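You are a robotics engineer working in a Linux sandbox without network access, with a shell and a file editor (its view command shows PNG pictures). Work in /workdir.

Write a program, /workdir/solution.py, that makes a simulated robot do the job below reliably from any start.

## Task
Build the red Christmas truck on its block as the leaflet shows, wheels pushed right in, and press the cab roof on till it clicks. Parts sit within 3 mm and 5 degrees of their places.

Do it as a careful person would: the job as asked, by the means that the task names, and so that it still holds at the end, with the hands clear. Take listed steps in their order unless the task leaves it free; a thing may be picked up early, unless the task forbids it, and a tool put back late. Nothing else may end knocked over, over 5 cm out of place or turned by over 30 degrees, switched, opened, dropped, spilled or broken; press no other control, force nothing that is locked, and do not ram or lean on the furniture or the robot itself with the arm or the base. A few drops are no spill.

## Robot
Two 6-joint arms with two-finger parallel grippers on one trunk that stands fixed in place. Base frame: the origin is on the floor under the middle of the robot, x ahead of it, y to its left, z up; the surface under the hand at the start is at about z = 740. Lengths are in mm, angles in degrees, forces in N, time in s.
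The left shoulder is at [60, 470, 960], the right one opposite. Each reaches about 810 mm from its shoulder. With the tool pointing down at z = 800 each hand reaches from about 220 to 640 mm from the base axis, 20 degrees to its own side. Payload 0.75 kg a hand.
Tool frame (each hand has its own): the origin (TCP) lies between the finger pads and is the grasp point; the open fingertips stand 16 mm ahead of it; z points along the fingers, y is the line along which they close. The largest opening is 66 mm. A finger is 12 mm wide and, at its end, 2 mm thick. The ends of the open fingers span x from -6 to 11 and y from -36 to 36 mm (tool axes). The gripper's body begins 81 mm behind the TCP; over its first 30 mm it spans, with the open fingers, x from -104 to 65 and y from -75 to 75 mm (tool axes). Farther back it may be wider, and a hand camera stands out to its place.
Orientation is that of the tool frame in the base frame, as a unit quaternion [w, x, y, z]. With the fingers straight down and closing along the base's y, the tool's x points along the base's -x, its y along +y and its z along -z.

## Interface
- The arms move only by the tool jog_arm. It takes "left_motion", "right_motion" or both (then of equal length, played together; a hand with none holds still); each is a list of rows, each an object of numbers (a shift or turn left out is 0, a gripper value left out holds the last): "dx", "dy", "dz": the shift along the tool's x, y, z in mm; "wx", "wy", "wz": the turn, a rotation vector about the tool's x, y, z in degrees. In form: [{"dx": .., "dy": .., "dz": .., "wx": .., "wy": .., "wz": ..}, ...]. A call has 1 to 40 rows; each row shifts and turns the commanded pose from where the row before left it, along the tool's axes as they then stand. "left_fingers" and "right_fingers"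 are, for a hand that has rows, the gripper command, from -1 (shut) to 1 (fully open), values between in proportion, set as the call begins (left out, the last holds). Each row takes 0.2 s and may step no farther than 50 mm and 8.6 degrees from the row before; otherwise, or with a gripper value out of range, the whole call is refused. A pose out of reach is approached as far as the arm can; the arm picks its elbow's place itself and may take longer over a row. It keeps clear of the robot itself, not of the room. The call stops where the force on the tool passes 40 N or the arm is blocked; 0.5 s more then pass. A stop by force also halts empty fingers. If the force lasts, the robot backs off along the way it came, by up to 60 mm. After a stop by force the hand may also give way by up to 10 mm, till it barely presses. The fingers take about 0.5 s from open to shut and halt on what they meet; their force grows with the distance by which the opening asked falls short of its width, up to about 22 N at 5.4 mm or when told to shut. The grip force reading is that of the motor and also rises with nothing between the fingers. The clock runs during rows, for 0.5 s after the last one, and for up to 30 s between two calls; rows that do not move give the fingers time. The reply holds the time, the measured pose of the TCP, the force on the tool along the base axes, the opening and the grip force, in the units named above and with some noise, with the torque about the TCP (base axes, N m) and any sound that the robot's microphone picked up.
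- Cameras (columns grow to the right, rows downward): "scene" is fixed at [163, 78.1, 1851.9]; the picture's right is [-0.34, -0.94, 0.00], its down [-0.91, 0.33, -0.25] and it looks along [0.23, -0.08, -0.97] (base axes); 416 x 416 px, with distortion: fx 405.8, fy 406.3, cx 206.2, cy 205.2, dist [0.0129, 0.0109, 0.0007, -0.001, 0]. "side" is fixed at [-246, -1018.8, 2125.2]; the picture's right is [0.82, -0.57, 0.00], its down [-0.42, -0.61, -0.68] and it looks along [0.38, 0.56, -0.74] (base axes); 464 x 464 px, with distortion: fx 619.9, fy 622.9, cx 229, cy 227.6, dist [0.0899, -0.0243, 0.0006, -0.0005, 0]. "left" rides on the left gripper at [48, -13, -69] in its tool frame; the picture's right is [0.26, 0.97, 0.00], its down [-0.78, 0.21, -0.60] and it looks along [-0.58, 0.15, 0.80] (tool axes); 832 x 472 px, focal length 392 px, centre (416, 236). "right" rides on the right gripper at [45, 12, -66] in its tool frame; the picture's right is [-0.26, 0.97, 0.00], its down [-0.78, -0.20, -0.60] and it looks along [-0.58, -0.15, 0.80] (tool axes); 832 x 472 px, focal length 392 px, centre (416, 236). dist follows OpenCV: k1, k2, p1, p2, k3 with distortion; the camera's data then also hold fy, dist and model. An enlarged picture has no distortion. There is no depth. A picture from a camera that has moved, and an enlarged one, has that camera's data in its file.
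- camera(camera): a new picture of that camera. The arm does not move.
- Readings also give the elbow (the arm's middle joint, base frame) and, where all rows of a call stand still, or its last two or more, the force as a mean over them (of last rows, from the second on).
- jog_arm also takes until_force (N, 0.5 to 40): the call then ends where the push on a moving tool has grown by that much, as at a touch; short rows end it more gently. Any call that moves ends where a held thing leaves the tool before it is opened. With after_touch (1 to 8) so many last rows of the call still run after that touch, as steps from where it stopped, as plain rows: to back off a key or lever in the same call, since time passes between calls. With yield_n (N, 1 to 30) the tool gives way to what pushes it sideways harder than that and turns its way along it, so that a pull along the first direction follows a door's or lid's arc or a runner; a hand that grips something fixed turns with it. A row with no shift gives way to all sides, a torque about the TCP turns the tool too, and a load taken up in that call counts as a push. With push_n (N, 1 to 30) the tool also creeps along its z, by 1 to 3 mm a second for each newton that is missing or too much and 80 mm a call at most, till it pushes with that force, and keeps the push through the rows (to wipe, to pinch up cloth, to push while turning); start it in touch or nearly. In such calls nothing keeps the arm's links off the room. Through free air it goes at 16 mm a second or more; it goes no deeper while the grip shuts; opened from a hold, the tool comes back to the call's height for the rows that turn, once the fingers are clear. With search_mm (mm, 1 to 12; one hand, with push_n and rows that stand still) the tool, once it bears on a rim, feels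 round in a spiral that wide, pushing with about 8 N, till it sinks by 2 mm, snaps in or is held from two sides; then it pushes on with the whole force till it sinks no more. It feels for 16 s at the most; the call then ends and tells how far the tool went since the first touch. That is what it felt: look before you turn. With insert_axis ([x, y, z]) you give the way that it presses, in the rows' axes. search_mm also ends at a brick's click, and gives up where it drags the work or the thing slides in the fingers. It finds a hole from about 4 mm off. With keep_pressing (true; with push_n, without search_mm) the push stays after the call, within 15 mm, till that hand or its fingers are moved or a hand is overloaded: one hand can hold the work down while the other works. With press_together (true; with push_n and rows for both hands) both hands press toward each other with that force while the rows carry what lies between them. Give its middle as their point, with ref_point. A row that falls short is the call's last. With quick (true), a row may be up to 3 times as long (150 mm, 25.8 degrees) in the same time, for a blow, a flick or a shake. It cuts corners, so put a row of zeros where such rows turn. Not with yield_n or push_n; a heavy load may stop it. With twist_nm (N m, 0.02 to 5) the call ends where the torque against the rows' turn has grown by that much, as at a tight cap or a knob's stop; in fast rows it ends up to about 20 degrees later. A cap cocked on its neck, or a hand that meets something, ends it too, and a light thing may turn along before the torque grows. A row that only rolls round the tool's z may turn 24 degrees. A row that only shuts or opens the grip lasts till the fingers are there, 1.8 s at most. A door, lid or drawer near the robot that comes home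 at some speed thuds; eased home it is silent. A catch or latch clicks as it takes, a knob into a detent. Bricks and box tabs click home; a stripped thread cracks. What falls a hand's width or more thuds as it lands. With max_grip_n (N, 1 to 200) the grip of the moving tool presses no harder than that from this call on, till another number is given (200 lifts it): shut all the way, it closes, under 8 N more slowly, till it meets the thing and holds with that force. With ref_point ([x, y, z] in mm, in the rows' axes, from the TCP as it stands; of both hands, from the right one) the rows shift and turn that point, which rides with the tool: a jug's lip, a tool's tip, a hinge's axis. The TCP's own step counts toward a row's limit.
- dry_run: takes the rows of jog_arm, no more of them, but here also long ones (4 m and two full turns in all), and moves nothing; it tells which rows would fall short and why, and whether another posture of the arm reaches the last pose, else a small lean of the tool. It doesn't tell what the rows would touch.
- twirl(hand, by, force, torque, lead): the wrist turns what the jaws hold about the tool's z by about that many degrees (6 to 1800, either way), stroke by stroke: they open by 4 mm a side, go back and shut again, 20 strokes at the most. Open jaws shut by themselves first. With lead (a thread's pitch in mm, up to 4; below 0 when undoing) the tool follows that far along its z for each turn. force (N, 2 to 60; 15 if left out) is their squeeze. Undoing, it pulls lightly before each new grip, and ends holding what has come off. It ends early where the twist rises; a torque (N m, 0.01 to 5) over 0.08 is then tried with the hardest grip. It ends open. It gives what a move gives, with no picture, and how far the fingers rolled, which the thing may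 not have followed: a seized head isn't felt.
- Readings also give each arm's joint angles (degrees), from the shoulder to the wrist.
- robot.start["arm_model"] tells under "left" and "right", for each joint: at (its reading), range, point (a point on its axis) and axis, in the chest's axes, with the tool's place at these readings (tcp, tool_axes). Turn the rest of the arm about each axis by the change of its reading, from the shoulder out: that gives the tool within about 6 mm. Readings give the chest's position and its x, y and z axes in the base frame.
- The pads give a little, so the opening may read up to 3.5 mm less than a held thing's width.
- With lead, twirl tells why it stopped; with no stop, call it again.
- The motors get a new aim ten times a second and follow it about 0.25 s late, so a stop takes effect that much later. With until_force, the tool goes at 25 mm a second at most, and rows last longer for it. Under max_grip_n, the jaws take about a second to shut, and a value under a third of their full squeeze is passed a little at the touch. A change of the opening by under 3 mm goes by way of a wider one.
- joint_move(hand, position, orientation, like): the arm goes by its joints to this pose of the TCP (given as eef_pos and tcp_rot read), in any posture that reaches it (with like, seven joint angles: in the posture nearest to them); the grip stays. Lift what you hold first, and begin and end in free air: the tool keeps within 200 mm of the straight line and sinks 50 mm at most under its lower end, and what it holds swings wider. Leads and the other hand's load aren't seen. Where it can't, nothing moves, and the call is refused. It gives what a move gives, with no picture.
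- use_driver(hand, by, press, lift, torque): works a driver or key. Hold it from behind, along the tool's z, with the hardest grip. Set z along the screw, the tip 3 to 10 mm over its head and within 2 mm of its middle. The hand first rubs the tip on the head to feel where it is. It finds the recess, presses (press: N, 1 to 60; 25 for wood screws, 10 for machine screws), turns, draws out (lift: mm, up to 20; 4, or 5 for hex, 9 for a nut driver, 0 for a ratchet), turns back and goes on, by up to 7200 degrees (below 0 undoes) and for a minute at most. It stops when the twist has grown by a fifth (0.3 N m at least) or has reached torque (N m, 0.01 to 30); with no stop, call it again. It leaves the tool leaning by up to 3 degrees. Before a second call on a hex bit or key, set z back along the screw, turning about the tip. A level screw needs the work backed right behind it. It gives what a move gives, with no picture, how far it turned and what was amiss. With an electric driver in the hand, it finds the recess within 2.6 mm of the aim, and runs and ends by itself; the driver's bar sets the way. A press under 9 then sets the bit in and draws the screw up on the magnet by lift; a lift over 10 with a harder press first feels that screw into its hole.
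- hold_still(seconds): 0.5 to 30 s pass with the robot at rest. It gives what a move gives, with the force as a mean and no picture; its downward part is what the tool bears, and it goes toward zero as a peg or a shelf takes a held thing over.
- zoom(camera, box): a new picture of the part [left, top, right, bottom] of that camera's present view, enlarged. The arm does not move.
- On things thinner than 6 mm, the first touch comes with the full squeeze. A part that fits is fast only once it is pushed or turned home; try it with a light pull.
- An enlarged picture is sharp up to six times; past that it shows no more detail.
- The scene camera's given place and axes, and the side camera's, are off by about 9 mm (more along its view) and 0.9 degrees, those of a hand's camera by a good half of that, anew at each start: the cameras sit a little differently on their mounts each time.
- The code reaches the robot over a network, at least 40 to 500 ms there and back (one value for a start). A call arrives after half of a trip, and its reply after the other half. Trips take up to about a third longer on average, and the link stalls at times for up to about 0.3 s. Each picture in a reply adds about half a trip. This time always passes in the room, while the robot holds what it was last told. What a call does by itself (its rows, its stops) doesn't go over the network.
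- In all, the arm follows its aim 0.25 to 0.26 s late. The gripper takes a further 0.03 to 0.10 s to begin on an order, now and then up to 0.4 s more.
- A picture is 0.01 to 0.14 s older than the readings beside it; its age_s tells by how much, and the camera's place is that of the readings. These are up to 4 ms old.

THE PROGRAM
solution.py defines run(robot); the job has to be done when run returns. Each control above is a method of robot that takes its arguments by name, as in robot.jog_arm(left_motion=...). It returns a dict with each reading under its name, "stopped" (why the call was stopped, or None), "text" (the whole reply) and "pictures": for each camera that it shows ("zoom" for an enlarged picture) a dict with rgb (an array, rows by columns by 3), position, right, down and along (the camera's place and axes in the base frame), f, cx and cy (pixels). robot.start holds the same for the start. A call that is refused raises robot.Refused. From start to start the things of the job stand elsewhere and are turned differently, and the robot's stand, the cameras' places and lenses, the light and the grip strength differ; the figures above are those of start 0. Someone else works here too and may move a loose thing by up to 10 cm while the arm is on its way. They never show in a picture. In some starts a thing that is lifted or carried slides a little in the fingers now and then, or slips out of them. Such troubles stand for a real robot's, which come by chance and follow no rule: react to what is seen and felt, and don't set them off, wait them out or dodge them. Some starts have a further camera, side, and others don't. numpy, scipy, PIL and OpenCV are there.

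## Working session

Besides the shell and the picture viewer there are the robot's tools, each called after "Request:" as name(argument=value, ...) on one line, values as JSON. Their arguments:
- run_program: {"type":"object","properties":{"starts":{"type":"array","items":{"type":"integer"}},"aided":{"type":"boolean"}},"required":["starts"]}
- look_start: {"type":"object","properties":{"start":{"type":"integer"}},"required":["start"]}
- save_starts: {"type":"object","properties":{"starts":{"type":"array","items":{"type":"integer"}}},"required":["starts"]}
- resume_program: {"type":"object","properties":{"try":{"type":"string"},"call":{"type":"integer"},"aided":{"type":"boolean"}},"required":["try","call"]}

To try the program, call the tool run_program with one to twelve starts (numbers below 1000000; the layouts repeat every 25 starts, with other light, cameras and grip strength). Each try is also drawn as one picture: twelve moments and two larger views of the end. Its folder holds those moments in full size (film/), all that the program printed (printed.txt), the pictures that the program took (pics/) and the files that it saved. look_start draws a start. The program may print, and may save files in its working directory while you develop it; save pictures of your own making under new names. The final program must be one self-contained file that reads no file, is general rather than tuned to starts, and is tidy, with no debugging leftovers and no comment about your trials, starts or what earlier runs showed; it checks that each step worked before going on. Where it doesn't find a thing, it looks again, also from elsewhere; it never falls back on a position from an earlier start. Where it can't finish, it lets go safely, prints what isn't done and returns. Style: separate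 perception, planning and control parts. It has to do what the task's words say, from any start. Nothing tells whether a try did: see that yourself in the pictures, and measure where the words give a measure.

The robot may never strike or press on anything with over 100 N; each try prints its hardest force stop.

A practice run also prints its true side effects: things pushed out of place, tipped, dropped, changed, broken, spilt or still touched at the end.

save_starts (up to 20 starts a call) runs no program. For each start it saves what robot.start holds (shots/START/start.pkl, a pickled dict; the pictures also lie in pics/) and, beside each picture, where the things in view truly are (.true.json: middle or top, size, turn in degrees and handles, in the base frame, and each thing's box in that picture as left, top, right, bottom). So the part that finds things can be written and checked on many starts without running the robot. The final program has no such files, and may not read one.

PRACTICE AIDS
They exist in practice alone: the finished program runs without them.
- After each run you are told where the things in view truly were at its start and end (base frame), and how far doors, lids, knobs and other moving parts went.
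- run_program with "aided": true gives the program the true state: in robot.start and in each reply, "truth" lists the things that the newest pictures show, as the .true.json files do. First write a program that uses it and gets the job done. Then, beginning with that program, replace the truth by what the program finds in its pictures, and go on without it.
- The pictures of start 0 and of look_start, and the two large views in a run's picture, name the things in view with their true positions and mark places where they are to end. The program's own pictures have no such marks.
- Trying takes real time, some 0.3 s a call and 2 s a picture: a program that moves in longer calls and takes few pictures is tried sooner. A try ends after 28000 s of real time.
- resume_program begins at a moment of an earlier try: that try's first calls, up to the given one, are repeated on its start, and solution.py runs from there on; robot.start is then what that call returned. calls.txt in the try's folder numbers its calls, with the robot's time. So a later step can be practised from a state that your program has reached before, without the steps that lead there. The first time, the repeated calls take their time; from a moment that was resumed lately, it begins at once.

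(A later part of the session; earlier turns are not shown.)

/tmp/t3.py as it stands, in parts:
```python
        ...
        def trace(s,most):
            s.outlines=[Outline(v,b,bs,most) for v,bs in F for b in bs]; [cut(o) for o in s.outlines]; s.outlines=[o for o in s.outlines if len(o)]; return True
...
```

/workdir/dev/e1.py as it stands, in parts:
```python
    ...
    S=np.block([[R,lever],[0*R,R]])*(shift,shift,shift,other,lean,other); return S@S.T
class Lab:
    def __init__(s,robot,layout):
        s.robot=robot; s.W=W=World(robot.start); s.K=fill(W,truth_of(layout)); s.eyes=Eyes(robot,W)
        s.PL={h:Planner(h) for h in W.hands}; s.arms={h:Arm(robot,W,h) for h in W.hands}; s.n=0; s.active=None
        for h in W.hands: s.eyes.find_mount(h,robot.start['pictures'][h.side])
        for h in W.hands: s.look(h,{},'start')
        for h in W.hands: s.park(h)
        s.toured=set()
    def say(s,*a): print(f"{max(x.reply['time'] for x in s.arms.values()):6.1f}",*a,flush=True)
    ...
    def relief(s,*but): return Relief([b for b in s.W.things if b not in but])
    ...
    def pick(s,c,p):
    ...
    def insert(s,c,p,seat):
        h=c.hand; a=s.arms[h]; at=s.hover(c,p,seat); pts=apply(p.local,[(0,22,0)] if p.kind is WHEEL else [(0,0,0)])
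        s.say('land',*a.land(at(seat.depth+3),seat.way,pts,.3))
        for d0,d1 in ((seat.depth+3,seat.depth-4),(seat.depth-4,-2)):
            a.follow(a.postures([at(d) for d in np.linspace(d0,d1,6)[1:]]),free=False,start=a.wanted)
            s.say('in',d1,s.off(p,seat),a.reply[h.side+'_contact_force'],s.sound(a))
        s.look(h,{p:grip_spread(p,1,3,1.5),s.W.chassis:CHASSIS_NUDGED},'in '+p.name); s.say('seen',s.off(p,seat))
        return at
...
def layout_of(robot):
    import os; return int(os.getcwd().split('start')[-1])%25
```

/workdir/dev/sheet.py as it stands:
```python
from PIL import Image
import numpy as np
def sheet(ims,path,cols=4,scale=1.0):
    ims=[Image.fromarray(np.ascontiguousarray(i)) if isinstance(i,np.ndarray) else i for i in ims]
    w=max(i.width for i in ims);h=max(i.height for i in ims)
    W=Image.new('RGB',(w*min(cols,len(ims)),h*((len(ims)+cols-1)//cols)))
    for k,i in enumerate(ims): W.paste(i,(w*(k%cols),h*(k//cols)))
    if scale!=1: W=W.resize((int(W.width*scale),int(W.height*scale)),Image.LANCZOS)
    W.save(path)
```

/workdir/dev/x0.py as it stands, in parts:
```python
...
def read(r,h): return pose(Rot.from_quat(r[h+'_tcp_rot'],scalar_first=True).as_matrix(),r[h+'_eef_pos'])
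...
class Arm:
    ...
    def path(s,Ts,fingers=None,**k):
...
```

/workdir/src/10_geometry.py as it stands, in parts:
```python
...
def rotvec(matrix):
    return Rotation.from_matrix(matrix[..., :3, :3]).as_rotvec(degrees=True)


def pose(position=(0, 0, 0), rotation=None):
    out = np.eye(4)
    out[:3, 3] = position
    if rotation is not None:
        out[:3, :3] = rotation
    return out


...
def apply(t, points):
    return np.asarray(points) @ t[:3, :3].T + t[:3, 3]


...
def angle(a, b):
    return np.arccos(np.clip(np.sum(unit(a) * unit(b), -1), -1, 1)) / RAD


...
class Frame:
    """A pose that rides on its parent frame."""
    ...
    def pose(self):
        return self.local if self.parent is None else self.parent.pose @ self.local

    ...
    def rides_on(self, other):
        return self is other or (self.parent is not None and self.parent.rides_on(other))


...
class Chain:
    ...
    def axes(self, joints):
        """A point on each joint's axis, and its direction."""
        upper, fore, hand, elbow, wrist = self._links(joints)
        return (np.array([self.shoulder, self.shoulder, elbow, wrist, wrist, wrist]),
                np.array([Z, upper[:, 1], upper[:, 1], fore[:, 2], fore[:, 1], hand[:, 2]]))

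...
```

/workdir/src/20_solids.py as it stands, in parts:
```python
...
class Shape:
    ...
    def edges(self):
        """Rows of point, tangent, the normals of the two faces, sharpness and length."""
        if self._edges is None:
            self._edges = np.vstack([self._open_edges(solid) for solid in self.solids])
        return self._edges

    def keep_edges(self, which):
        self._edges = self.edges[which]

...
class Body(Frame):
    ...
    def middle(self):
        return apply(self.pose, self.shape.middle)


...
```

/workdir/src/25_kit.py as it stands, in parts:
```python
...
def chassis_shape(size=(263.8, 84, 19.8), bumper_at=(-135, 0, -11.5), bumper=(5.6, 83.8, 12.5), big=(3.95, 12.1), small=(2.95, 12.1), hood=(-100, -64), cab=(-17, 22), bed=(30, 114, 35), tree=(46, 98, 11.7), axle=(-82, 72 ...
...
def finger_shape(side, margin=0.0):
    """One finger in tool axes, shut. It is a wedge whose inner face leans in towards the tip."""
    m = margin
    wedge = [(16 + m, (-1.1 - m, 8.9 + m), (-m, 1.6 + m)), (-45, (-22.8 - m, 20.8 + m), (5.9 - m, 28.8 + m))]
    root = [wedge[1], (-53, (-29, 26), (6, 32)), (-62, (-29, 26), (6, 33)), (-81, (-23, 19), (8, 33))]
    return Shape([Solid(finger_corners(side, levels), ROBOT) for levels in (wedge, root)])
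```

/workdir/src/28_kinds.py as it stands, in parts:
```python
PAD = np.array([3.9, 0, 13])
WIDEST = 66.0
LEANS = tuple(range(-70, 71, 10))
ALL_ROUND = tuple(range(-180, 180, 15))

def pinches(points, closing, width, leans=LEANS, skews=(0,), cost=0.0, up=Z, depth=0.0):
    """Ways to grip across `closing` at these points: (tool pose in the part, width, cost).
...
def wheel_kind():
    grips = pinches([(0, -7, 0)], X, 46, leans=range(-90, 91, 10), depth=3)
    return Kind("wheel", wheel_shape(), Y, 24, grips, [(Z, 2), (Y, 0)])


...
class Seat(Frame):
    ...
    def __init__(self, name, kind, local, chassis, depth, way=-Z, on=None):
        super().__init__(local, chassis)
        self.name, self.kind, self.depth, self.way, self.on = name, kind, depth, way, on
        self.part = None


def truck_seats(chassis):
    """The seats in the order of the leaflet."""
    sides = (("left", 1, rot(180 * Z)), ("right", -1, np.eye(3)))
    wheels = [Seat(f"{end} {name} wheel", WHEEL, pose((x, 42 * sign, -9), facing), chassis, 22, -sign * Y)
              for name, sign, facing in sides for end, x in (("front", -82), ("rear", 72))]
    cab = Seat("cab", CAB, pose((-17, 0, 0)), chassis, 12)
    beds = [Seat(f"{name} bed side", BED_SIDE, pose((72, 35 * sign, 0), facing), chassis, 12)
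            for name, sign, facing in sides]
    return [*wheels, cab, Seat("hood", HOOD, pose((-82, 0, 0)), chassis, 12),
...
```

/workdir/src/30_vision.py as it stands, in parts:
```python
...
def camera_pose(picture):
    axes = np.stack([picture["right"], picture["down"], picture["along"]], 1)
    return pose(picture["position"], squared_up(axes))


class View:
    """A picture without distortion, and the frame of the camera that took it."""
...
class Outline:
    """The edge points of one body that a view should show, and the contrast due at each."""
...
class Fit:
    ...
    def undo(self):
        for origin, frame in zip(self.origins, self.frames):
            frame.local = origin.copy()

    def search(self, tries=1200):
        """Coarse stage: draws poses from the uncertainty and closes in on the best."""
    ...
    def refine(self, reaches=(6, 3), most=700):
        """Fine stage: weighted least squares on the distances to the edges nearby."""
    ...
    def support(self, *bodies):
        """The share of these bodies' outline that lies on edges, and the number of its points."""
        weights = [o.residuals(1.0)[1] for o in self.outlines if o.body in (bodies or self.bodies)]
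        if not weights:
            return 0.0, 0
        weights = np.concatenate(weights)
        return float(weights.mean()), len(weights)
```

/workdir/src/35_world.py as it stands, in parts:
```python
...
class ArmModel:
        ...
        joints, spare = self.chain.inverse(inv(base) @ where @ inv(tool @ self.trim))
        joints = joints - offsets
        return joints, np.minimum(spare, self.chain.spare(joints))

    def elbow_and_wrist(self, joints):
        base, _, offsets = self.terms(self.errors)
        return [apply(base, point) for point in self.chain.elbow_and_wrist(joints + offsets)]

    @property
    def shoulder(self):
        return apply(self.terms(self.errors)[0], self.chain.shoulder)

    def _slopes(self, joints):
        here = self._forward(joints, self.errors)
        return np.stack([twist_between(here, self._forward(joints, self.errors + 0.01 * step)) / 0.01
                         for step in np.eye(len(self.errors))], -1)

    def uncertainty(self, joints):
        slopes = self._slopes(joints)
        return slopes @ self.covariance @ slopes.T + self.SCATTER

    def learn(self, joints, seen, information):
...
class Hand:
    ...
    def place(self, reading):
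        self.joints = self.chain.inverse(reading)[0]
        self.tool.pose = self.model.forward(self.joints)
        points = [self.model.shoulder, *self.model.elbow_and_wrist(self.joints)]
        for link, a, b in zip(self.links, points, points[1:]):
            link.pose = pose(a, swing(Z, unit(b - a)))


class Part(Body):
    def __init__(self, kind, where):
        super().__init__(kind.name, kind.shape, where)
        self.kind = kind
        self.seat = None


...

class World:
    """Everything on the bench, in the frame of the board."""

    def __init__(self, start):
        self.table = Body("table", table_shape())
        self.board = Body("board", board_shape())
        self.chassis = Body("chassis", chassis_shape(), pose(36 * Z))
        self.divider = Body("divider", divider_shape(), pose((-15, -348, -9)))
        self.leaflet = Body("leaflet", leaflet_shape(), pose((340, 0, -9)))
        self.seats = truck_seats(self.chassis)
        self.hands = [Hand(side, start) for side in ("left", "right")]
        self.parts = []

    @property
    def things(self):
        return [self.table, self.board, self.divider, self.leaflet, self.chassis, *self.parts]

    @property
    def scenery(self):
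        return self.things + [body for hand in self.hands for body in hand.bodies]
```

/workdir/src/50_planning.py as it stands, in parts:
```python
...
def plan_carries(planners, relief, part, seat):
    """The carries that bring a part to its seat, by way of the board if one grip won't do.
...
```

```bash
cd /workdir; grep -v -E "tour|start|at grip|pre |near |over |^\.$" runs/014_start1/printed.txt | sed -E 's/tool\[[^]]*\]//; s/ +/ /g' | cut -c1-150
```

```text
 12.9 == front left wheel 5.2 l w46 tilt10 gaze27 skew0 spare27 at[ 0. -6. -3.] short6
 61.9 shut 45.2 44.6 46 26.4 [ 0.36 -0.42 -0.68 0.08 0.05 -0. ]
 64.0 L11 lift wheel b0.62 wheel[-0.43 0.4 0.01 0.14 -0.02 0.01] 0.79
 75.6 land 2 [[ 0.13 0.63 -0. ]]
 77.7 in 18 [ 0.29 -17.84 0.08 0.12 0.04 0.13] [-5.7, 9.4, -0.7] []
 79.7 in -2 [-0.04 0.67 -0.81 -0.09 0.03 0.41] [0.4, -0.4, -0.2] []
 79.7 L14 in wheel b0.80 wheel[-0.07 -0.01 0.05 -0.36 0.01 -0.08] 0.79 chassis[-0.57 -0.88 -0.03 -0.02 -0.01 0.49] 0.78
 79.7 seen [-0.12 -0.27 -0.72 -0.5 -0.01 -0.29]
 81.5 press 4 [-0.51 0.09 -0.87 -0.41 0.02 0.3 ] [0.5, 4.5, -0.4] 44.6 []
 82.9 press 7 [-0.52 0.39 -0.87 -0.41 0.02 0.31] [-3.3, 15.8, -1.1] 44.6 []
 84.4 press -3 [-1.4 -3.54 -1.08 -0.92 -0.29 0.21] [1.6, -4.1, -1.5] 44.6 []
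 85.8 press 5 [-0.15 0.74 -0.86 -0.23 0.16 0.47] [0.3, 6.7, -1.5] 44.6 []
 90.6 L15 done wheel b0.78 chassis[ 0.32 0.51 -0. 0. -0. 1.25] 0.77 wheel[ 0.24 -0.92 0.14 0.82 0.03 -0.75] 0.72
 90.6 RESULT front left wheel [-0.09 -0.48 -0.92 0.59 0.01 -0.05]
 90.6 == rear left wheel 8.4 l w46 tilt18 gaze26 skew15 spare15 at[-1. -6. -3.] short6
 103.0 shut 45.2 44.6 46 27.6 [ 0.9 -0.91 -0.19 0.12 0.13 -0.02]
 105.0 L18 lift wheel b0.73 wheel[-0.92 -0.5 -0.1 0.26 -0.13 -0.11] 0.80
 119.7 land 4 [[0.08 0.32 0.23]]
 121.9 in 18 [ -1.49 -17.32 -0.02 0.09 0.22 -0.11] [3.4, -5.1, -0.1] []
 124.0 in -2 [-2.6 -0.13 0.58 -0.13 0.04 -0.07] [1.5, 0.3, -0.1] []
 124.0 L21 in wheel b0.78 wheel[ 0.01 0.05 0.07 -0.18 -0.02 0.02] 0.79 chassis[ 0.99 -0.84 0.08 0.06 -0.04 -1.62] 0.77
 124.0 seen [ 0.18 -1.96 -0.72 -0.35 0.05 1.51]
 125.8 press 5 [-1.03 -1.47 0.9 -0.38 0.55 0.34] [-4.4, 14.3, -2.2] 44.6 []
 130.8 L22 done wheel b0.78 chassis[ 0.05 0.03 0. -0.01 0. -0.84] 0.72 wheel[ 1.12 0.32 -2.33 1.8 0.07 0.04] 0.76
 130.8 RESULT rear left wheel [-0.14 -1.71 -0.94 1.24 0.64 0.25]
 130.8 == front right wheel 5.2 r w46 tilt10 gaze27 skew0 spare32 at[ 0. -6. -3.] short6
 185.1 shut 45.2 44.6 46 27.5 [-0. -0.49 0.76 0.13 -0. -0.32]
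 187.2 L31 lift wheel b0.57 wheel[-0.56 -0.26 0.03 -0.24 -0.31 0.13] 0.81
 203.6 land 4 [[-0.35 0.11 0.03]]
 205.7 in 18 [ 0.17 -20.02 -1.25 -0.12 0.23 0.13] [-3.1, -3.8, 0.3] []
 207.8 in -2 [ 1.23 -18.1 -4.82 -2.42 1.23 1.05] [-15.2, -26.6, 10.7] []
 207.8 L34 in wheel b0.74 wheel[-0.14 -1.12 1.62 7.83 0.15 1.05] 0.79 chassis[-0.33 1.29 0.01 -0.01 0. -0.4 ] 0.64
 207.8 seen [ 1.68 -21.32 -3.31 5.39 1.35 2.47]
 209.6 press 5 [ 1.09 -21.33 -3.39 5.5 1.34 2.99] [-4.0, -11.6, 2.4] 44.6 []
 214.4 L35 done wheel b0.73 chassis[ 0.26 -0.01 -0. 0. -0. -0.17] 0.51 wheel[ 0.6 0.17 0.02 0.27 -0.09 0.48] 0.81
 214.4 RESULT front right wheel [ 1.74 -21.35 -3.28 5.69 1.14 3.86]
 214.4 == rear right wheel 5.2 r w46 tilt10 gaze27 skew0 spare20 at[ 0. -6. -3.] short6
 226.8 shut 45.2 44.6 46 27.5 [ 1.83 0.81 -0.71 -0.14 0.4 -0.24]
 228.9 L38 lift wheel b0.77 wheel[ 0.83 -0.43 0.82 -1.21 0.07 0.05] 0.80
 248.7 land 6 [[-1.2 0.39 -0.04]]
 250.8 in 18 [ 0.95 -20.1 1.15 -0.09 0.09 -0.2 ] [-12.3, -8.5, 0.4] []
 252.9 in -2 [ 2.85 -18.61 -4.8 -1.99 1.33 0.77] [-19.5, -21.9, 5.7] []
 252.9 L41 in wheel b0.67 wheel[-0.18 -0.38 1.1 7.41 0.07 0.66] 0.78 chassis[ 0.53 0.71 -0.01 0.02 0. 1.42] 0.45
 252.9 seen [ 0.52 -21.25 -3.55 5.34 1.22 0.03]
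 254.7 press 5 [ 0.21 -21.68 -3.47 5.31 1.05 0.51] [7.6, -2.8, 2.1] 44.6 []
 259.9 L42 done wheel b0.70 chassis[ 0.02 0.16 -0.02 0.07 -0. -0.04] 0.41 wheel[ 0.64 0.38 -0.41 0.16 -0.08 -0.09] 0.82
 259.9 RESULT rear right wheel [ 0.85 -21.43 -3.63 5.55 1.04 0.91]
 259.9 == cab 0.0 r w56 tilt0 gaze36 skew0 spare25 at[ 0. 0. 55.] short0
 271.3 shut 56.0 56.0 56 27.7 [ 0.16 -0.05 -0.33 -0.04 -0.11 -0.25]
 273.4 L45 lift cab b0.83 cab[-0.3 -0.19 0.08 0.17 0.12 -0. ] 0.78
 293.7 land 6 [[-0.62 0.25 0.38]]
 295.8 in 8 [-0.11 -0.13 11.87 0.14 -0.16 -0.09] [4.2, 5.4, 4.0] []
 297.8 in -2 [-0.23 0.08 0.98 0.14 -0. 0.13] [5.2, 7.0, 4.2] []
 297.8 L48 in cab b0.82 cab[-0.15 -0.98 0.27 -0.82 0.15 0.24] 0.76 chassis[-0.16 -0.09 0.04 -0.1 0.01 0.01] 0.82
 297.8 seen [ 0.3 -0.09 0.42 -0.57 0.08 0.41]
 303.2 L49 done cab b0.79 chassis[ 0.22 0.07 0.03 -0.04 -0.01 -0.11] 0.78 cab[ 0.46 0.08 -0.32 0.26 0.13 -0.06] 0.79
 303.2 RESULT cab [ 0.31 -0.44 0.14 -0.22 0.2 0.31]
 303.2 == hood 1.4 l w50 tilt10 gaze27 skew0 spare19 at[-28. 0. 19.] short0
 322.0 shut 50.0 49.7 50 27.6 [ 0.54 0.21 0.22 0.18 0.06 -0.06]
 324.0 L52 lift hood b0.78 hood[ 0.2 -0.12 0.1 0.2 -0.13 0.15] 0.83
 344.6 land 5 [[-0.12 0.15 -0.34]]
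 346.7 in 8 [ 0.87 0.31 11.05 -0.21 -0.29 0.24] [2.9, -7.2, 5.9] []
 348.7 in -2 [ 0.86 -1.38 10.63 -0.46 -0.63 0.21] [-4.2, 6.2, 7.9] []
 348.7 L55 in hood b0.80 hood[ 0.01 0.03 -0. 0.03 -0.01 -0.01] 0.82 chassis[ 0. 0. 0. -0. 0. -0.] 0.00
 348.7 seen [ 0.48 -2.78 10.9 -0.66 -0.61 0.31]
 353.9 L56 done hood b0.77 chassis[-0.14 1.05 -0.03 0.03 -0.01 0.26] 0.66 hood[ -0.21 -1.48 -11.47 0.46 0.75 0.24] 0.81
 353.9 RESULT hood [ 0.33 -2.72 -0.17 -0.01 0.06 0.68]
 353.9 == roof 2.0 r w57 tilt0 gaze36 skew0 spare20 at[ 0. 25. 8.] short0
 378.7 shut 57.8 57.4 57.4 27.1 [ 0.39 0.34 -0.07 -0.04 0.33 0.5 ]
 380.7 L59 lift roof b0.80 roof[ 0.24 -1.17 0.17 0.23 0.13 -0.22] 0.78
 396.1 land 1 [[-0.29 0.06 -2.64]]
 398.2 in 4 [-0.35 -0.68 3.34 -0.09 0.33 0.24] [-4.9, -6.4, -1.8] []
 400.3 in -2 [ 0.18 -0.31 0.75 0.08 0. 0.23] [-1.0, -1.2, 2.2] ['heard: snap']
 400.3 L62 in roof b0.64 roof[0.01 0.02 0.03 0.08 0. 0.01] 0.79 chassis[ 0.01 -0.06 0.08 -0.14 0.01 -0.04] 0.54
 400.3 seen [0.28 0.03 0.86 0.23 0.03 0.31]
 402.1 press 5 [ 0.01 -0.75 0.95 0.27 0.06 0.25] [-10.4, -14.0, -1.3] 57.4 []
 403.6 press 10 [ 0.08 -0.72 0.82 0.35 0.14 0.25] [-3.1, -5.6, 6.3] 57.4 []
 405.1 press 15 [ 0.25 -0.85 0.76 0.27 0.22 0.25] [-10.2, -11.7, 10.1] 57.4 []
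 406.5 press 20 [-0.12 -0.74 0.36 0.27 0.22 0.34] [-9.5, -12.2, 15.4] 57.4 []
 408.0 press 25 [-0.07 0.15 -0.05 0.51 0.14 0.33] [3.8, 7.7, 25.4] 57.4 []
time: 408.0
left_eef_pos: [339.9, 621.1, 1000.7]
left_tcp_rot: [0.027, -0.236, 0.971, -0.022]
left_contact_force: [1.2, 0.5, -0.4]
left_mean force: [1.13, 0.1, -0.41]
left_torque: [0.05, -0.02, -0.02]
left_grip_width: 55.6
left_grasp_force: 0.1
left_joint angles: [-30.4, -8.0, 0.0, 110.6, 3.4, 75.2, -4.0]
left_elbow: [75.2, 478.9, 1265.0]
right_eef_pos: [408.9, -22.3, 877.1]
right_tcp_rot: [0.005, 0.685, 0.728, 0.006]
right_contact_force: [3.8, 7.7, 25.4]
right_mean force: [5.24, 7.24, 26.09]
right_torque: [-0.27, 0.27, 0.0]
right_grip_width: 57.4
right_grasp_force: 26.7
right_joint angles: [52.3, 49.5, 0.0, 46.7, -0.6, 83.1, 138.8]
right_elbow: [223.1, -259.0, 1109.1]
right joints allow a turn about the tool's z of: [30.0, -310.0]
chest position: [-0.3, -0.1, 960.0]
chest axes: [[1.0, 0.0, 0.0004], [0.0, 1.0, 0.0001], [-0.0004, -0.0001, 1.0]]
 408.0 L63 pressed b0.64 roof[ 0. -0.15 0.65 -0.34 -0.41 -0.14] 0.79 chassis[ 0.07 0.12 0.08 -0.17 0.01 0.01] 0.53
 408.0 seen [ 0.14 0. 0.69 0.28 -0.33 0.27]
 413.5 L64 done roof b0.68 chassis[-0.13 -0.02 0.01 0.12 -0.02 -0.02] 0.58 roof[ 0.84 0.36 -0.44 0.02 0.04 0.21] 0.81
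 413.5 RESULT roof [ 0.07 -0.31 0.77 0.37 -0.23 0.4 ]
 413.5 == grille 12.4 l w46 tilt50 gaze17 skew0 spare21 at[ 0. 0. 38.] short9
 439.8 shut 0.0 0.0 45.6 14.6 [11.08 2.17 -8.14 -0.15 0.45 0.24]
 441.8 L67 lift grille b0.73 grille[-0.4 -0.02 -0.03 -0.02 0.31 0.04] 0.06
 462.5 land 6 [[ 0.15 -1.9 7.02]]
 464.5 in 8 [-1.91 -2.19 22.92 0.07 -0.05 -0.83] [0.0, -2.5, 3.4] []
 466.6 in -2 [-1.81 -3.1 22.32 -0.05 -0.14 -1.14] [-0.4, -1.5, 3.0] []
 466.6 L70 in grille b0.76 grille[ 1.83 0.23 0.26 0.24 -0.97 -0.83] 0.09 chassis[ 0.02 0.11 -0.03 0.04 -0.01 0.09] 0.34
 466.6 seen [-0.33 -4.31 22.73 0.04 -0.97 -2.13]
 472.0 L71 done grille b0.71 chassis[ 0.19 0.16 -0.06 0.12 -0.03 0.17] 0.56 grille[-0.54 -2.55 -2.6 -1.48 -2.14 2.2 ] 0.22
 472.0 RESULT grille [-1.37 -3.7 34.62 -0.75 -2.86 -0.16]
 472.0 == left bed side 14.8 l w14 tilt25 gaze14 skew0 spare20 at[ 0. 0. 29.] | l w14 tilt21 gaze20 skew5 spare11 at[ 0. 0. 29.] short0
 495.9 shut 0.0 0.0 13.8 22.0 [ 5.85 -4.09 -18.61 0.56 -0.36 -0.36]
 498.0 L74 lift bed side b0.69 bed side[ 5. -1.02 1.23 -0.55 -4.18 0.15] 0.20
 510.8 L75 lay b0.76 bed side[ 0.15 0.45 -0.07 0.17 -0.12 0.17] 0.02
 519.2 L76 done bed side b0.72 chassis[-0.24 1.43 -0.01 -0.04 -0. -0.32] 0.55 bed side[ 0.13 0.47 -0.23 -0.3 -0.03 -0.48] 0.01
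 519.2 == left bed side 5.9 l w14 tilt16 gaze24 skew5 spare8 at[ 0. 0. 29.] short0
 537.1 shut 0.0 0.0 13.8 0.0 [ 9.69 6.23 -17.75 -0.61 0.71 0.29]
 539.1 L79 lift bed side b0.74 bed side[-1.74 -0.93 -0.22 -0.12 1.4 -1.09] 0.05
Traceback (most recent call last):
 File "solution.py", line 9, in run
 for seat in L.W.seats: L.do(seat,after)
 ~~~~^^^^^^^^^^^^
 File "<string>", line 94, in do
 File "<string>", line 60, in insert
 File "<string>", line 52, in hover
 File "<string>", line 26, in go
 File "/workdir/src/60_control.py", line 107, in postures
 raise Mishap(f"the {self.hand.side} arm can't reach")
<run_path>.Mishap: the left arm can't reach
```

```bash
cd /workdir && grep -E "L6[56] |L5[0-4] |L3[23] " -A1 runs/014_start1/printed.txt | sed -E 's/ +/ /g' | cut -c1-170; cat > dev/show.py <<'EOF'
import sys,glob,os
sys.path.insert(0,'/workdir/dev')
from sheet import sheet
from PIL import Image
if os.path.exists('/tmp/a.png'): os.remove('/tmp/a.png')
d=sys.argv[1]; sc=float(sys.argv[2]); ims=[Image.open(glob.glob(f'/workdir/runs/{d}/L{int(n):03}_*')[0]) for n in sys.argv[3:]]
sheet(ims,'/tmp/a.png',2 if sc>.55 else 3,sc)
EOF
python dev/show.py 014_start1 .8 33 54 56 66 73 74
```

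```text
 193.8 L32 over wheel tool[-0.35 0.07 -0.38 0.07 0.06 -0.06] b0.77 wheel[-0.05 0.01 0.05 -0.05 -0.01 0.03] 0.78
 195.9 L33 hover wheel tool[ 0.01 0.02 -0.1 0.16 0.1 0. ] b0.76 wheel[-0.02 0.02 0.04 -0.02 -0.01 0.01] 0.80
 203.6 land 4 [[-0.35 0.11 0.03]]
--
 314.0 L50 pre hood tool[ 0.74 -0.43 0.08 0.16 0.03 0.06] b0.78 hood[ 0.14 -0.05 -0.29 0.06 -0.06 -0.37] 0.79
 316.4 L51 near hood tool[ 0.58 -0.34 0.13 0. 0.03 0.03] b0.76 hood[-0.16 -0.05 -0.12 -0.04 0.07 -0. ] 0.80
 318.7 at grip [ 0.69 0.05 0.25 0.18 0.06 -0.06]
--
 324.0 L52 lift hood tool[ 0.46 -0.33 -0.32 0.1 0.04 0.03] b0.78 hood[ 0.2 -0.12 0.1 0.2 -0.13 0.15] 0.83
 332.7 L53 over hood tool[-0.6 0.58 0. -0.05 -0.1 -0.07] b0.80 hood[-0.09 -0.01 -0.01 -0.01 0.03 0.02] 0.80
 334.9 L54 hover hood tool[-0.4 0.35 -0.03 -0.02 -0.1 -0.07] b0.82 hood[-0.01 0.01 0. -0.02 0.02 0.01] 0.81
 344.6 land 5 [[-0.12 0.15 -0.34]]
--
 427.3 L65 pre grille tool[-0.33 0.51 -0.48 -0.14 0.09 0.23] b0.73 grille[-0.83 -0.02 -0.78 0.04 0.98 -0.03] 0.78
 429.7 L66 near grille tool[-0.62 0.3 -0.01 0.1 0.12 0.24] b0.75 grille[-0.08 -0.1 -0.26 0.1 -0.01 0.05] 0.77
 432.3 at grip [ 9.67 -0.1 -8.54 -0.14 -0.18 0.62]
```

View /tmp/a.png

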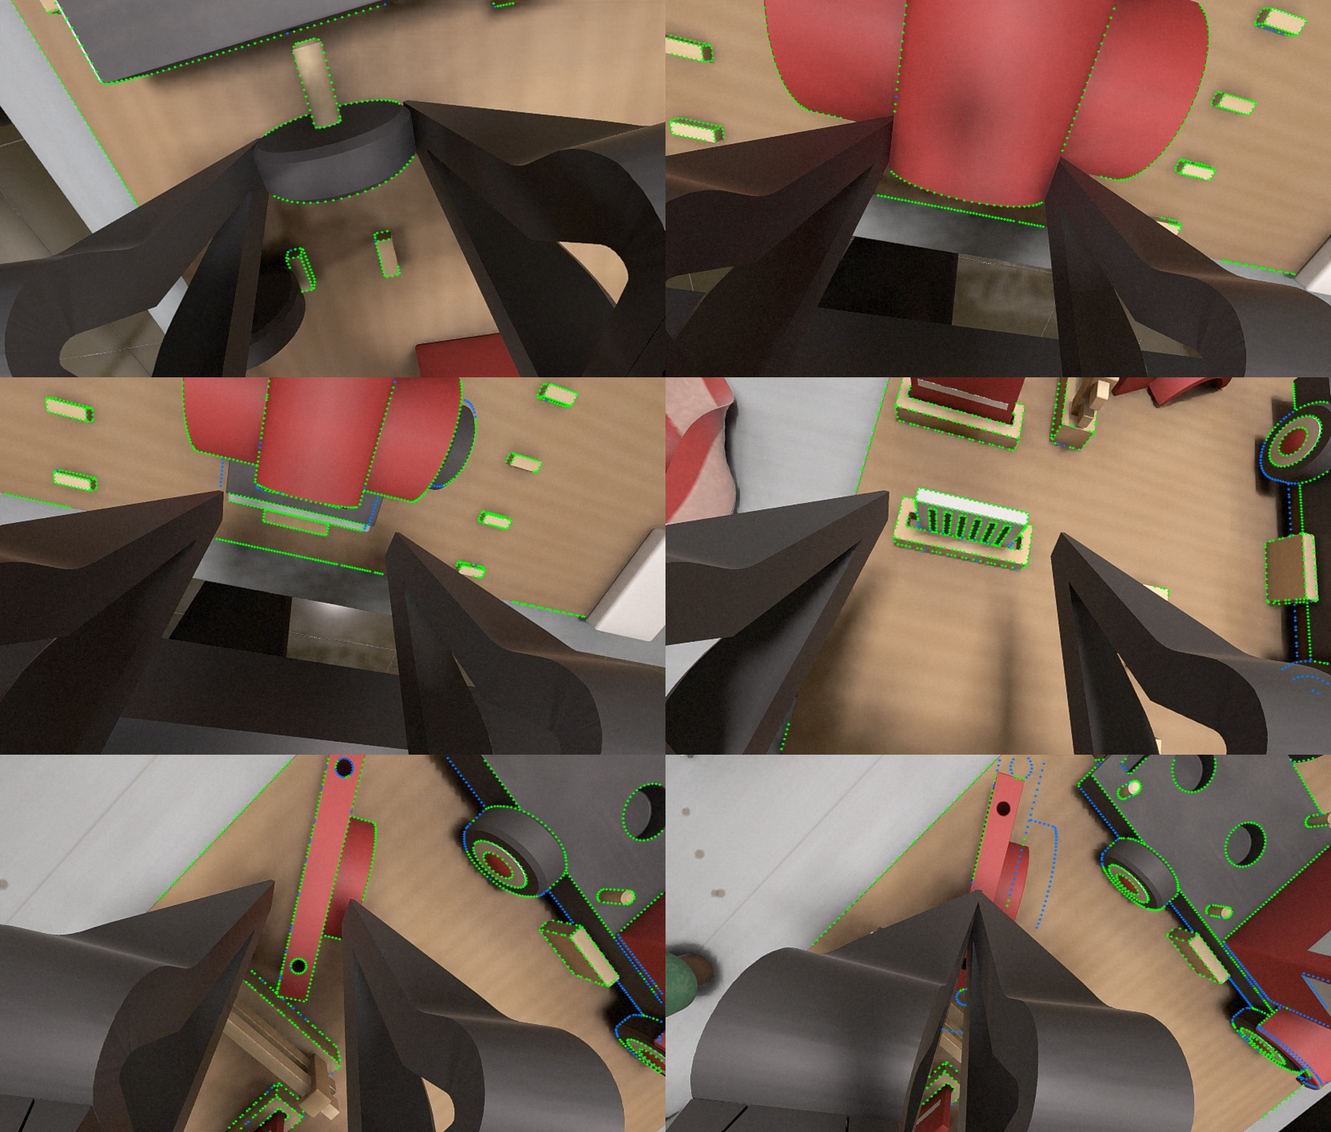

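```bash
cd /workdir && python - <<'EOF'
p='dev/e1.py'; s=open(p).read()
s=s.replace("class Lab:",'''_take0=Arm._take
def _take1(self,reply):
    odd=[l for l in reply['text'].split('\\n') if l and not l.startswith(('time:','left_','right_','chest','left joints allow','right joints allow'))]
    if odd: print('   TEXT',reply['time'],odd)
    _take0(self,reply)
Arm._take=_take1
class Lab:''')
open(p,'w').write(s)
EOF
cat > solution.py <<'EOF'
exec(open('/workdir/dev/e1.py').read())
def run(robot):
    L=Lab(robot,layout_of(robot)); f0=Arm.follow
    def f1(a,*x,**k):
        f0(a,*x,**k); print('   q',a.hand.joints.round(),'miss',a.wanted-a.hand.joints)
    Arm.follow=f1
    for seat in L.W.seats[:7]:
        p=[p for p in L.W.parts if p.kind is seat.kind and p.seat is None][0]
        if p.kind in (CAB,ROOF): L.W.parts.append(Part(p.kind,seat.pose))
    seat=L.W.seats[8]; p=[p for p in L.W.parts if p.kind is BED_SIDE and p.middle[1]>0][0]
    cost,cs=plan_carries(list(L.PL.values()),L.relief(p),p,seat); del L.W.parts[-2:]
    L.pick(cs[0],p)
EOF
```

```text
(no output)
```

Request:
run_program(starts=[1], aided=true)

```text
start 1: the program ran to its end; ended at 68 s after 29 calls; force stops 0; side effects: truck side0 is still touched; picture: runs/015_start1/film.png
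truly, at the start (base frame, mm): truck wheel middle [312.0, 100.0, 771.0], turned 89.0 degrees; truck wheel middle [427.0, 83.0, 771.0], turned 114.0 degrees; bed side middle [546.0, 68.0, 766.0], turned -58.0 degrees; stake rail middle [525.0, 145.0, 775.0], turned 0.0 degrees; little fir tree middle [642.0, 243.0, 790.0], turned 95.0 degrees; truck wheel middle [290.0, -174.0, 771.0], turned 0.0 degrees; truck wheel middle [397.0, -195.0, 771.0], turned 116.0 degrees; bed side middle [500.0, -180.0, 766.0], turned 0.0 degrees; stake rail middle [597.0, -372.0, 762.0], turned 167.0 degrees; little fir tree middle [469.0, -296.0, 799.0], turned -169.0 degrees; truck hood middle [294.0, 203.0, 768.0], turned -164.0 degrees; truck cab middle [380.0, -290.0, 789.0], turned 0.0 degrees; radiator grille middle [400.0, 195.0, 773.0], turned 0.0 degrees; tailgate middle [470.0, 210.0, 773.0], turned 0.0 degrees; cab roof middle [290.0, -335.0, 756.0], turned -91.0 degrees; truck chassis middle [422.0, -50.0, 781.0], turned 0.0 degrees
truly, at the end (base frame, mm): truck wheel middle [312.0, 100.0, 771.0], turned 89.0 degrees; truck wheel middle [427.0, 83.0, 771.0], turned 114.0 degrees; bed side middle [546.0, 67.0, 799.0], turned -57.0 degrees; stake rail middle [525.0, 145.0, 775.0], turned 0.0 degrees; little fir tree middle [642.0, 243.0, 790.0], turned 95.0 degrees; truck wheel middle [290.0, -174.0, 771.0], turned 0.0 degrees; truck wheel middle [397.0, -195.0, 771.0], turned 116.0 degrees; bed side middle [500.0, -180.0, 766.0], turned 0.0 degrees; stake rail middle [597.0, -372.0, 762.0], turned 167.0 degrees; little fir tree middle [469.0, -296.0, 799.0], turned -169.0 degrees; truck hood middle [294.0, 203.0, 768.0], turned -164.0 degrees; truck cab middle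 [380.0, -290.0, 789.0], turned 0.0 degrees; radiator grille middle [400.0, 195.0, 773.0], turned 0.0 degrees; tailgate middle [470.0, 210.0, 773.0], turned 0.0 degrees; cab roof middle [290.0, -335.0, 756.0], turned -91.0 degrees; truck chassis middle [422.0, -50.0, 781.0], turned 0.0 degrees
   0.0 L1 start tool[-4.43  6.65  2.08 -3.96 -0.44 -2.1 ] b0.75
   0.0 L2 start tool[-0.25 -2.03 -0.31  0.06  1.08  2.76] b0.78
   q [-55.  46.  49.  -3.  82.   2.] miss [ 0.05  0.2   0.1  -0.11 -0.1   0.15]
  19.3 L3 tour tool[ 1.62 -2.   -1.76  0.16  0.43 -0.09] b0.76
   q [-63.  53.  46.  -3.  74.  73.] miss [-0.1  -0.24  0.43  0.03 -0.22  0.06]
  24.1 L4 tour tool[-0.62 -0.16  0.57  0.35 -0.32 -0.1 ] b0.81
   q [-56.  66.  23.  -3.  73. 169.] miss [ 0.   -0.05 -0.31  0.03  0.42 -0.14]
  28.9 L5 tour tool[-0.86 -0.76  0.19 -0.28 -0.09 -0.12] b0.81
   q [ -53.   37.   82.   -2.   23. -162.] miss [ 0.09 -0.2   0.16 -0.27  0.6   0.18]
  41.1 L6 tour tool[ 0.72 -0.15 -0.34 -0.07  0.24  0.03] b0.80
   q [-56.  31.  84.  -3.  52. -67.] miss [ 0.01  0.02  0.12  0.04 -0.15  0.04]
  45.9 L7 tour tool[-0.33  0.57  0.19  0.   -0.04  0.01] b0.75
   q [-47.  36.  79.  -3.  38.   4.] miss [-0.1  -0.09  0.22  0.21 -0.36 -0.35]
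  49.7 L8 tour tool[ 0.05  0.26 -0.19 -0.04 -0.1   0.13] b0.76
   q [ -33.   50.   69.  -24.   32. -138.] miss [-0.03  0.28 -0.28 -0.28  0.07  0.22]
  56.7 L9 pre bed side tool[ 0.37 -0.86 -0.48  0.37  0.17  0.07] b0.66 bed side[ 0.24  0.27 -0.58  0.21 -0.22  0.31] 0.70
   q [ -34.   56.   64.  -24.   30. -139.] miss [ 0.1   0.05  0.01  0.23  0.08 -0.07]
  58.9 L10 near bed side tool[ 0.25 -0.03  0.14  0.24  0.15 -0.07] b0.67 bed side[-0.14  0.26  0.13  0.2  -0.1   0.06] 0.62
   q [ -35.   60.   61.  -24.   30. -139.] miss [-0.06  0.13 -0.16 -0.21  0.11 -0.06]
  61.0 at grip [-0.3  -1.01 -0.72  0.18 -0.01  0.18]
   q [ -35.   60.   61.  -23.   30. -140.] miss [ 0.11  0.07  0.01 -0.45  0.15  0.83]
  62.3 at grip [ 0.86  0.06 -0.38  0.25  0.05 -0.34]
  65.6 shut 13.9 13.1 13.8 26.9 [ 2.21 -0.29 -0.47  0.25  0.27 -0.01]
   q [ -35.   56.   60.  -22.   33. -142.] miss [-0.05 -0.26  0.21 -0.06 -0.05  0.17]
  67.7 L11 lift bed side tool[-0.25 -0.12  0.28  0.07  0.18 -0.11] b0.67 bed side[-0.22  0.97  0.19  1.26 -0.02  0.29] 0.70
```

```bash
cd /workdir && python - <<'EOF'
p='src/35_world.py'; s=open(p).read()
a=s.index("class Part(Body):"); b=s.index("class World:")
s=s[:a]+'''def spread_about(centre, axes, deviations):
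    """Covariance of a body's twist from deviations along and about some axes through a point of it."""
    lever = np.cross(centre, axes.T).T * RAD
    root = np.block([[axes, lever], [0 * axes, axes]]) * deviations
    return root @ root.T


class Movable(Body):
    """A body that may move, with the covariance of its pose and how well it matched when last seen."""

    def __init__(self, name, shape, where):
        super().__init__(name, shape, where)
        self.spread = np.zeros((6, 6))
        self.match = None
        self.loosen(0.2, 0.05, 0.05, 0.1)

    def loosen(self, across, up, tip, swivel):
        self.spread = self.spread + spread_about(self.shape.middle, self.pose[:3, :3].T,
                                                 (across, across, up, tip, tip, swivel))

    @property
    def doubt(self):
        """By about how far a point of it may be off."""
        return np.sqrt(np.diag(self.spread) @ np.repeat((1, (self.shape.radius * RAD) ** 2), 3) / 2)


class Part(Movable):
    def __init__(self, kind, where):
        super().__init__(kind.name, kind.shape, where)
        self.kind = kind
        self.seat = None

    def loosen_in_grip(self, shift, lean):
        pads = inv(self.local) @ pose(PAD)
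        self.spread = self.spread + spread_about(pads[:3, 3], pads[:3, :3],
                                                 (shift, shift, shift, 0.7 * lean, lean, 0.4 * lean))


'''+s[b:]
s=s.replace('self.chassis = Body("chassis", chassis_shape(), pose(36 * Z))','self.chassis = Movable("chassis", chassis_shape(), pose(DECK * Z))')
s=s.replace('''    @property
    def things(self):''','''    def jostle_truck(self):
        """After a touch the chassis may have shifted between its fences, and the parts on it."""
        self.chassis.loosen(1.2, 0, 0, 1.3)
        for part in self.parts:
            if part.seat:
                part.loosen(0.3, 0, 0, 0.2)

    @property
    def things(self):''')
open(p,'w').write(s)
p='src/28_kinds.py'; s=open(p).read()
s=s.replace("WIDEST = 66.0\n","WIDEST = 66.0\nDECK = 36.0\n")
s=s.replace('''        self.part = None

''','''        self.part = None

    def misfit(self, part):
        """How far the part's middle is from its place, and by what angle the part is turned."""
        local = inv(self.pose) @ part.pose
        distance = norm(apply(local, part.shape.middle) - part.shape.middle)
        if self.kind.is_round:
            return distance, angle(local[:3, :3] @ self.kind.axis, self.kind.axis)
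        return distance, norm(rotvec(local @ self.kind.twins), axis=1).min()

''')
s=s.replace("pinches([(0, -7, 0)], X, 46, leans=range(-90, 91, 10), depth=3)","pinches([(0, -8.5, 0)], X, 46, leans=range(-90, 91, 10), depth=3)")
open(p,'w').write(s)
EOF
cat > src/42_eyes.py <<'EOF'


class Eyes:
    """Keeps the world up to date from the pictures of the hands' cameras."""

    GOOD_MATCH, FEWEST_POINTS = 0.42, 20

    def __init__(self, robot, world):
        self.robot, self.world = robot, world

    def find_mount(self, hand, picture):
        """Finds how the camera sits on the hand, from where the fingers show in its picture."""
        tool = Frame()
        camera = Frame(hand.given_mount, tool)
        fingers = [Body("finger", finger_shape(side), pose(side * hand.opening / 2 * Y))
                   for side in (1, -1)]
        for finger in fingers:
            finger.shape.keep_edges(finger.shape.edges[:, 2] > -35)
        fit = Fit([View(picture, camera)], fingers, fingers, {tool: (4, 3, 5, 0.3, 0.3, 0.3)})
        fit.search().refine((10, 6, 3, 3))
        hand.camera.local = camera.pose

    def look(self, hand, subject=None):
        """Fits the hand and the things near it to a new picture. Tells whether the subject showed."""
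        world, model = self.world, hand.model
        picture = self.robot.camera(camera=hand.side)["pictures"][hand.side]
        model.trim = np.eye(4)
        hand.place(camera_pose(picture) @ inv(hand.given_mount))
        views = [View(picture, hand.camera)]
        spread = 2 * model.uncertainty(hand.joints)
        if np.trace(spread[:3, :3]) > 4:
            marks = [body for body in (world.board, world.chassis, *world.parts) if body is not hand.held]
            Fit(views, marks, world.scenery, {hand.tool: spread}).search(1200 if model.sightings else 6000)
            Fit(views, marks, world.scenery, {hand.tool: 0.2 * spread}).search().refine()
        near = [world.chassis] + [part for part in world.parts if part.seat or part is subject
                                  or norm((part.middle - hand.tool.pose[:3, 3])[:2]) < 150]
        near = [body for body in near if self._find(views, body, body is subject)]
        fit = Fit(views, [world.board, *near], world.scenery,
                  {hand.tool: spread, **{body: body.spread for body in near}}).refine((6, 3, 3))
        for k, body in enumerate(near, 1):
            body.spread = fit.covariance[6 * k:6 * k + 6, 6 * k:6 * k + 6]
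            body.loosen(*((0.2, 0.01, 0.01, 0.1) if body is world.chassis else (0.25, 0.25, 0.25, 0.25)))
            body.match = fit.support(body)[0]
        world.chassis.local = pose((*world.chassis.local[:2, 3], DECK), rot(rotvec(world.chassis.local) * Z))
        model.learn(hand.joints, hand.tool.pose, np.linalg.inv(fit.covariance[:6, :6]) - np.linalg.inv(spread))
        self.fit = fit
        return subject in near

    def _find(self, views, body, persist):
        """Brings one body onto its edges, if it is in view and about where it should be."""
        scenery = self.world.scenery
        riders = [other for other in self.world.things if other.rides_on(body)]
        body.match = None
        if sum(len(Outline(views[0], rider, scenery, 100)) for rider in riders) < self.FEWEST_POINTS:
            return False
        slack = spread_about(body.shape.middle, np.eye(3), (0.5, 0.5, 0.5, 0.3, 0.3, 0.3)) * (body is not self.world.chassis)
        best = 0, body.local, body.spread
        for wider in (1, 8, 40)[:3 if persist else 1]:
            fit = Fit(views, riders, scenery, {body: wider * (body.spread + slack)})
            if wider > 1 or body.doubt > 0.8:
                fit.search(500 if wider == 1 else 2500)
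            match = fit.refine((6, 3), most=300).support()[0]
            if match > best[0] + 0.03:
                best = match, body.local, wider * body.spread
            fit.undo()
            if best[0] > 0.6:
                break
        body.match = best[0]
        if body.match > self.GOOD_MATCH:
            body.local, body.spread = best[1:]
        return body.match > self.GOOD_MATCH
EOF
```

```text
(no output)
```

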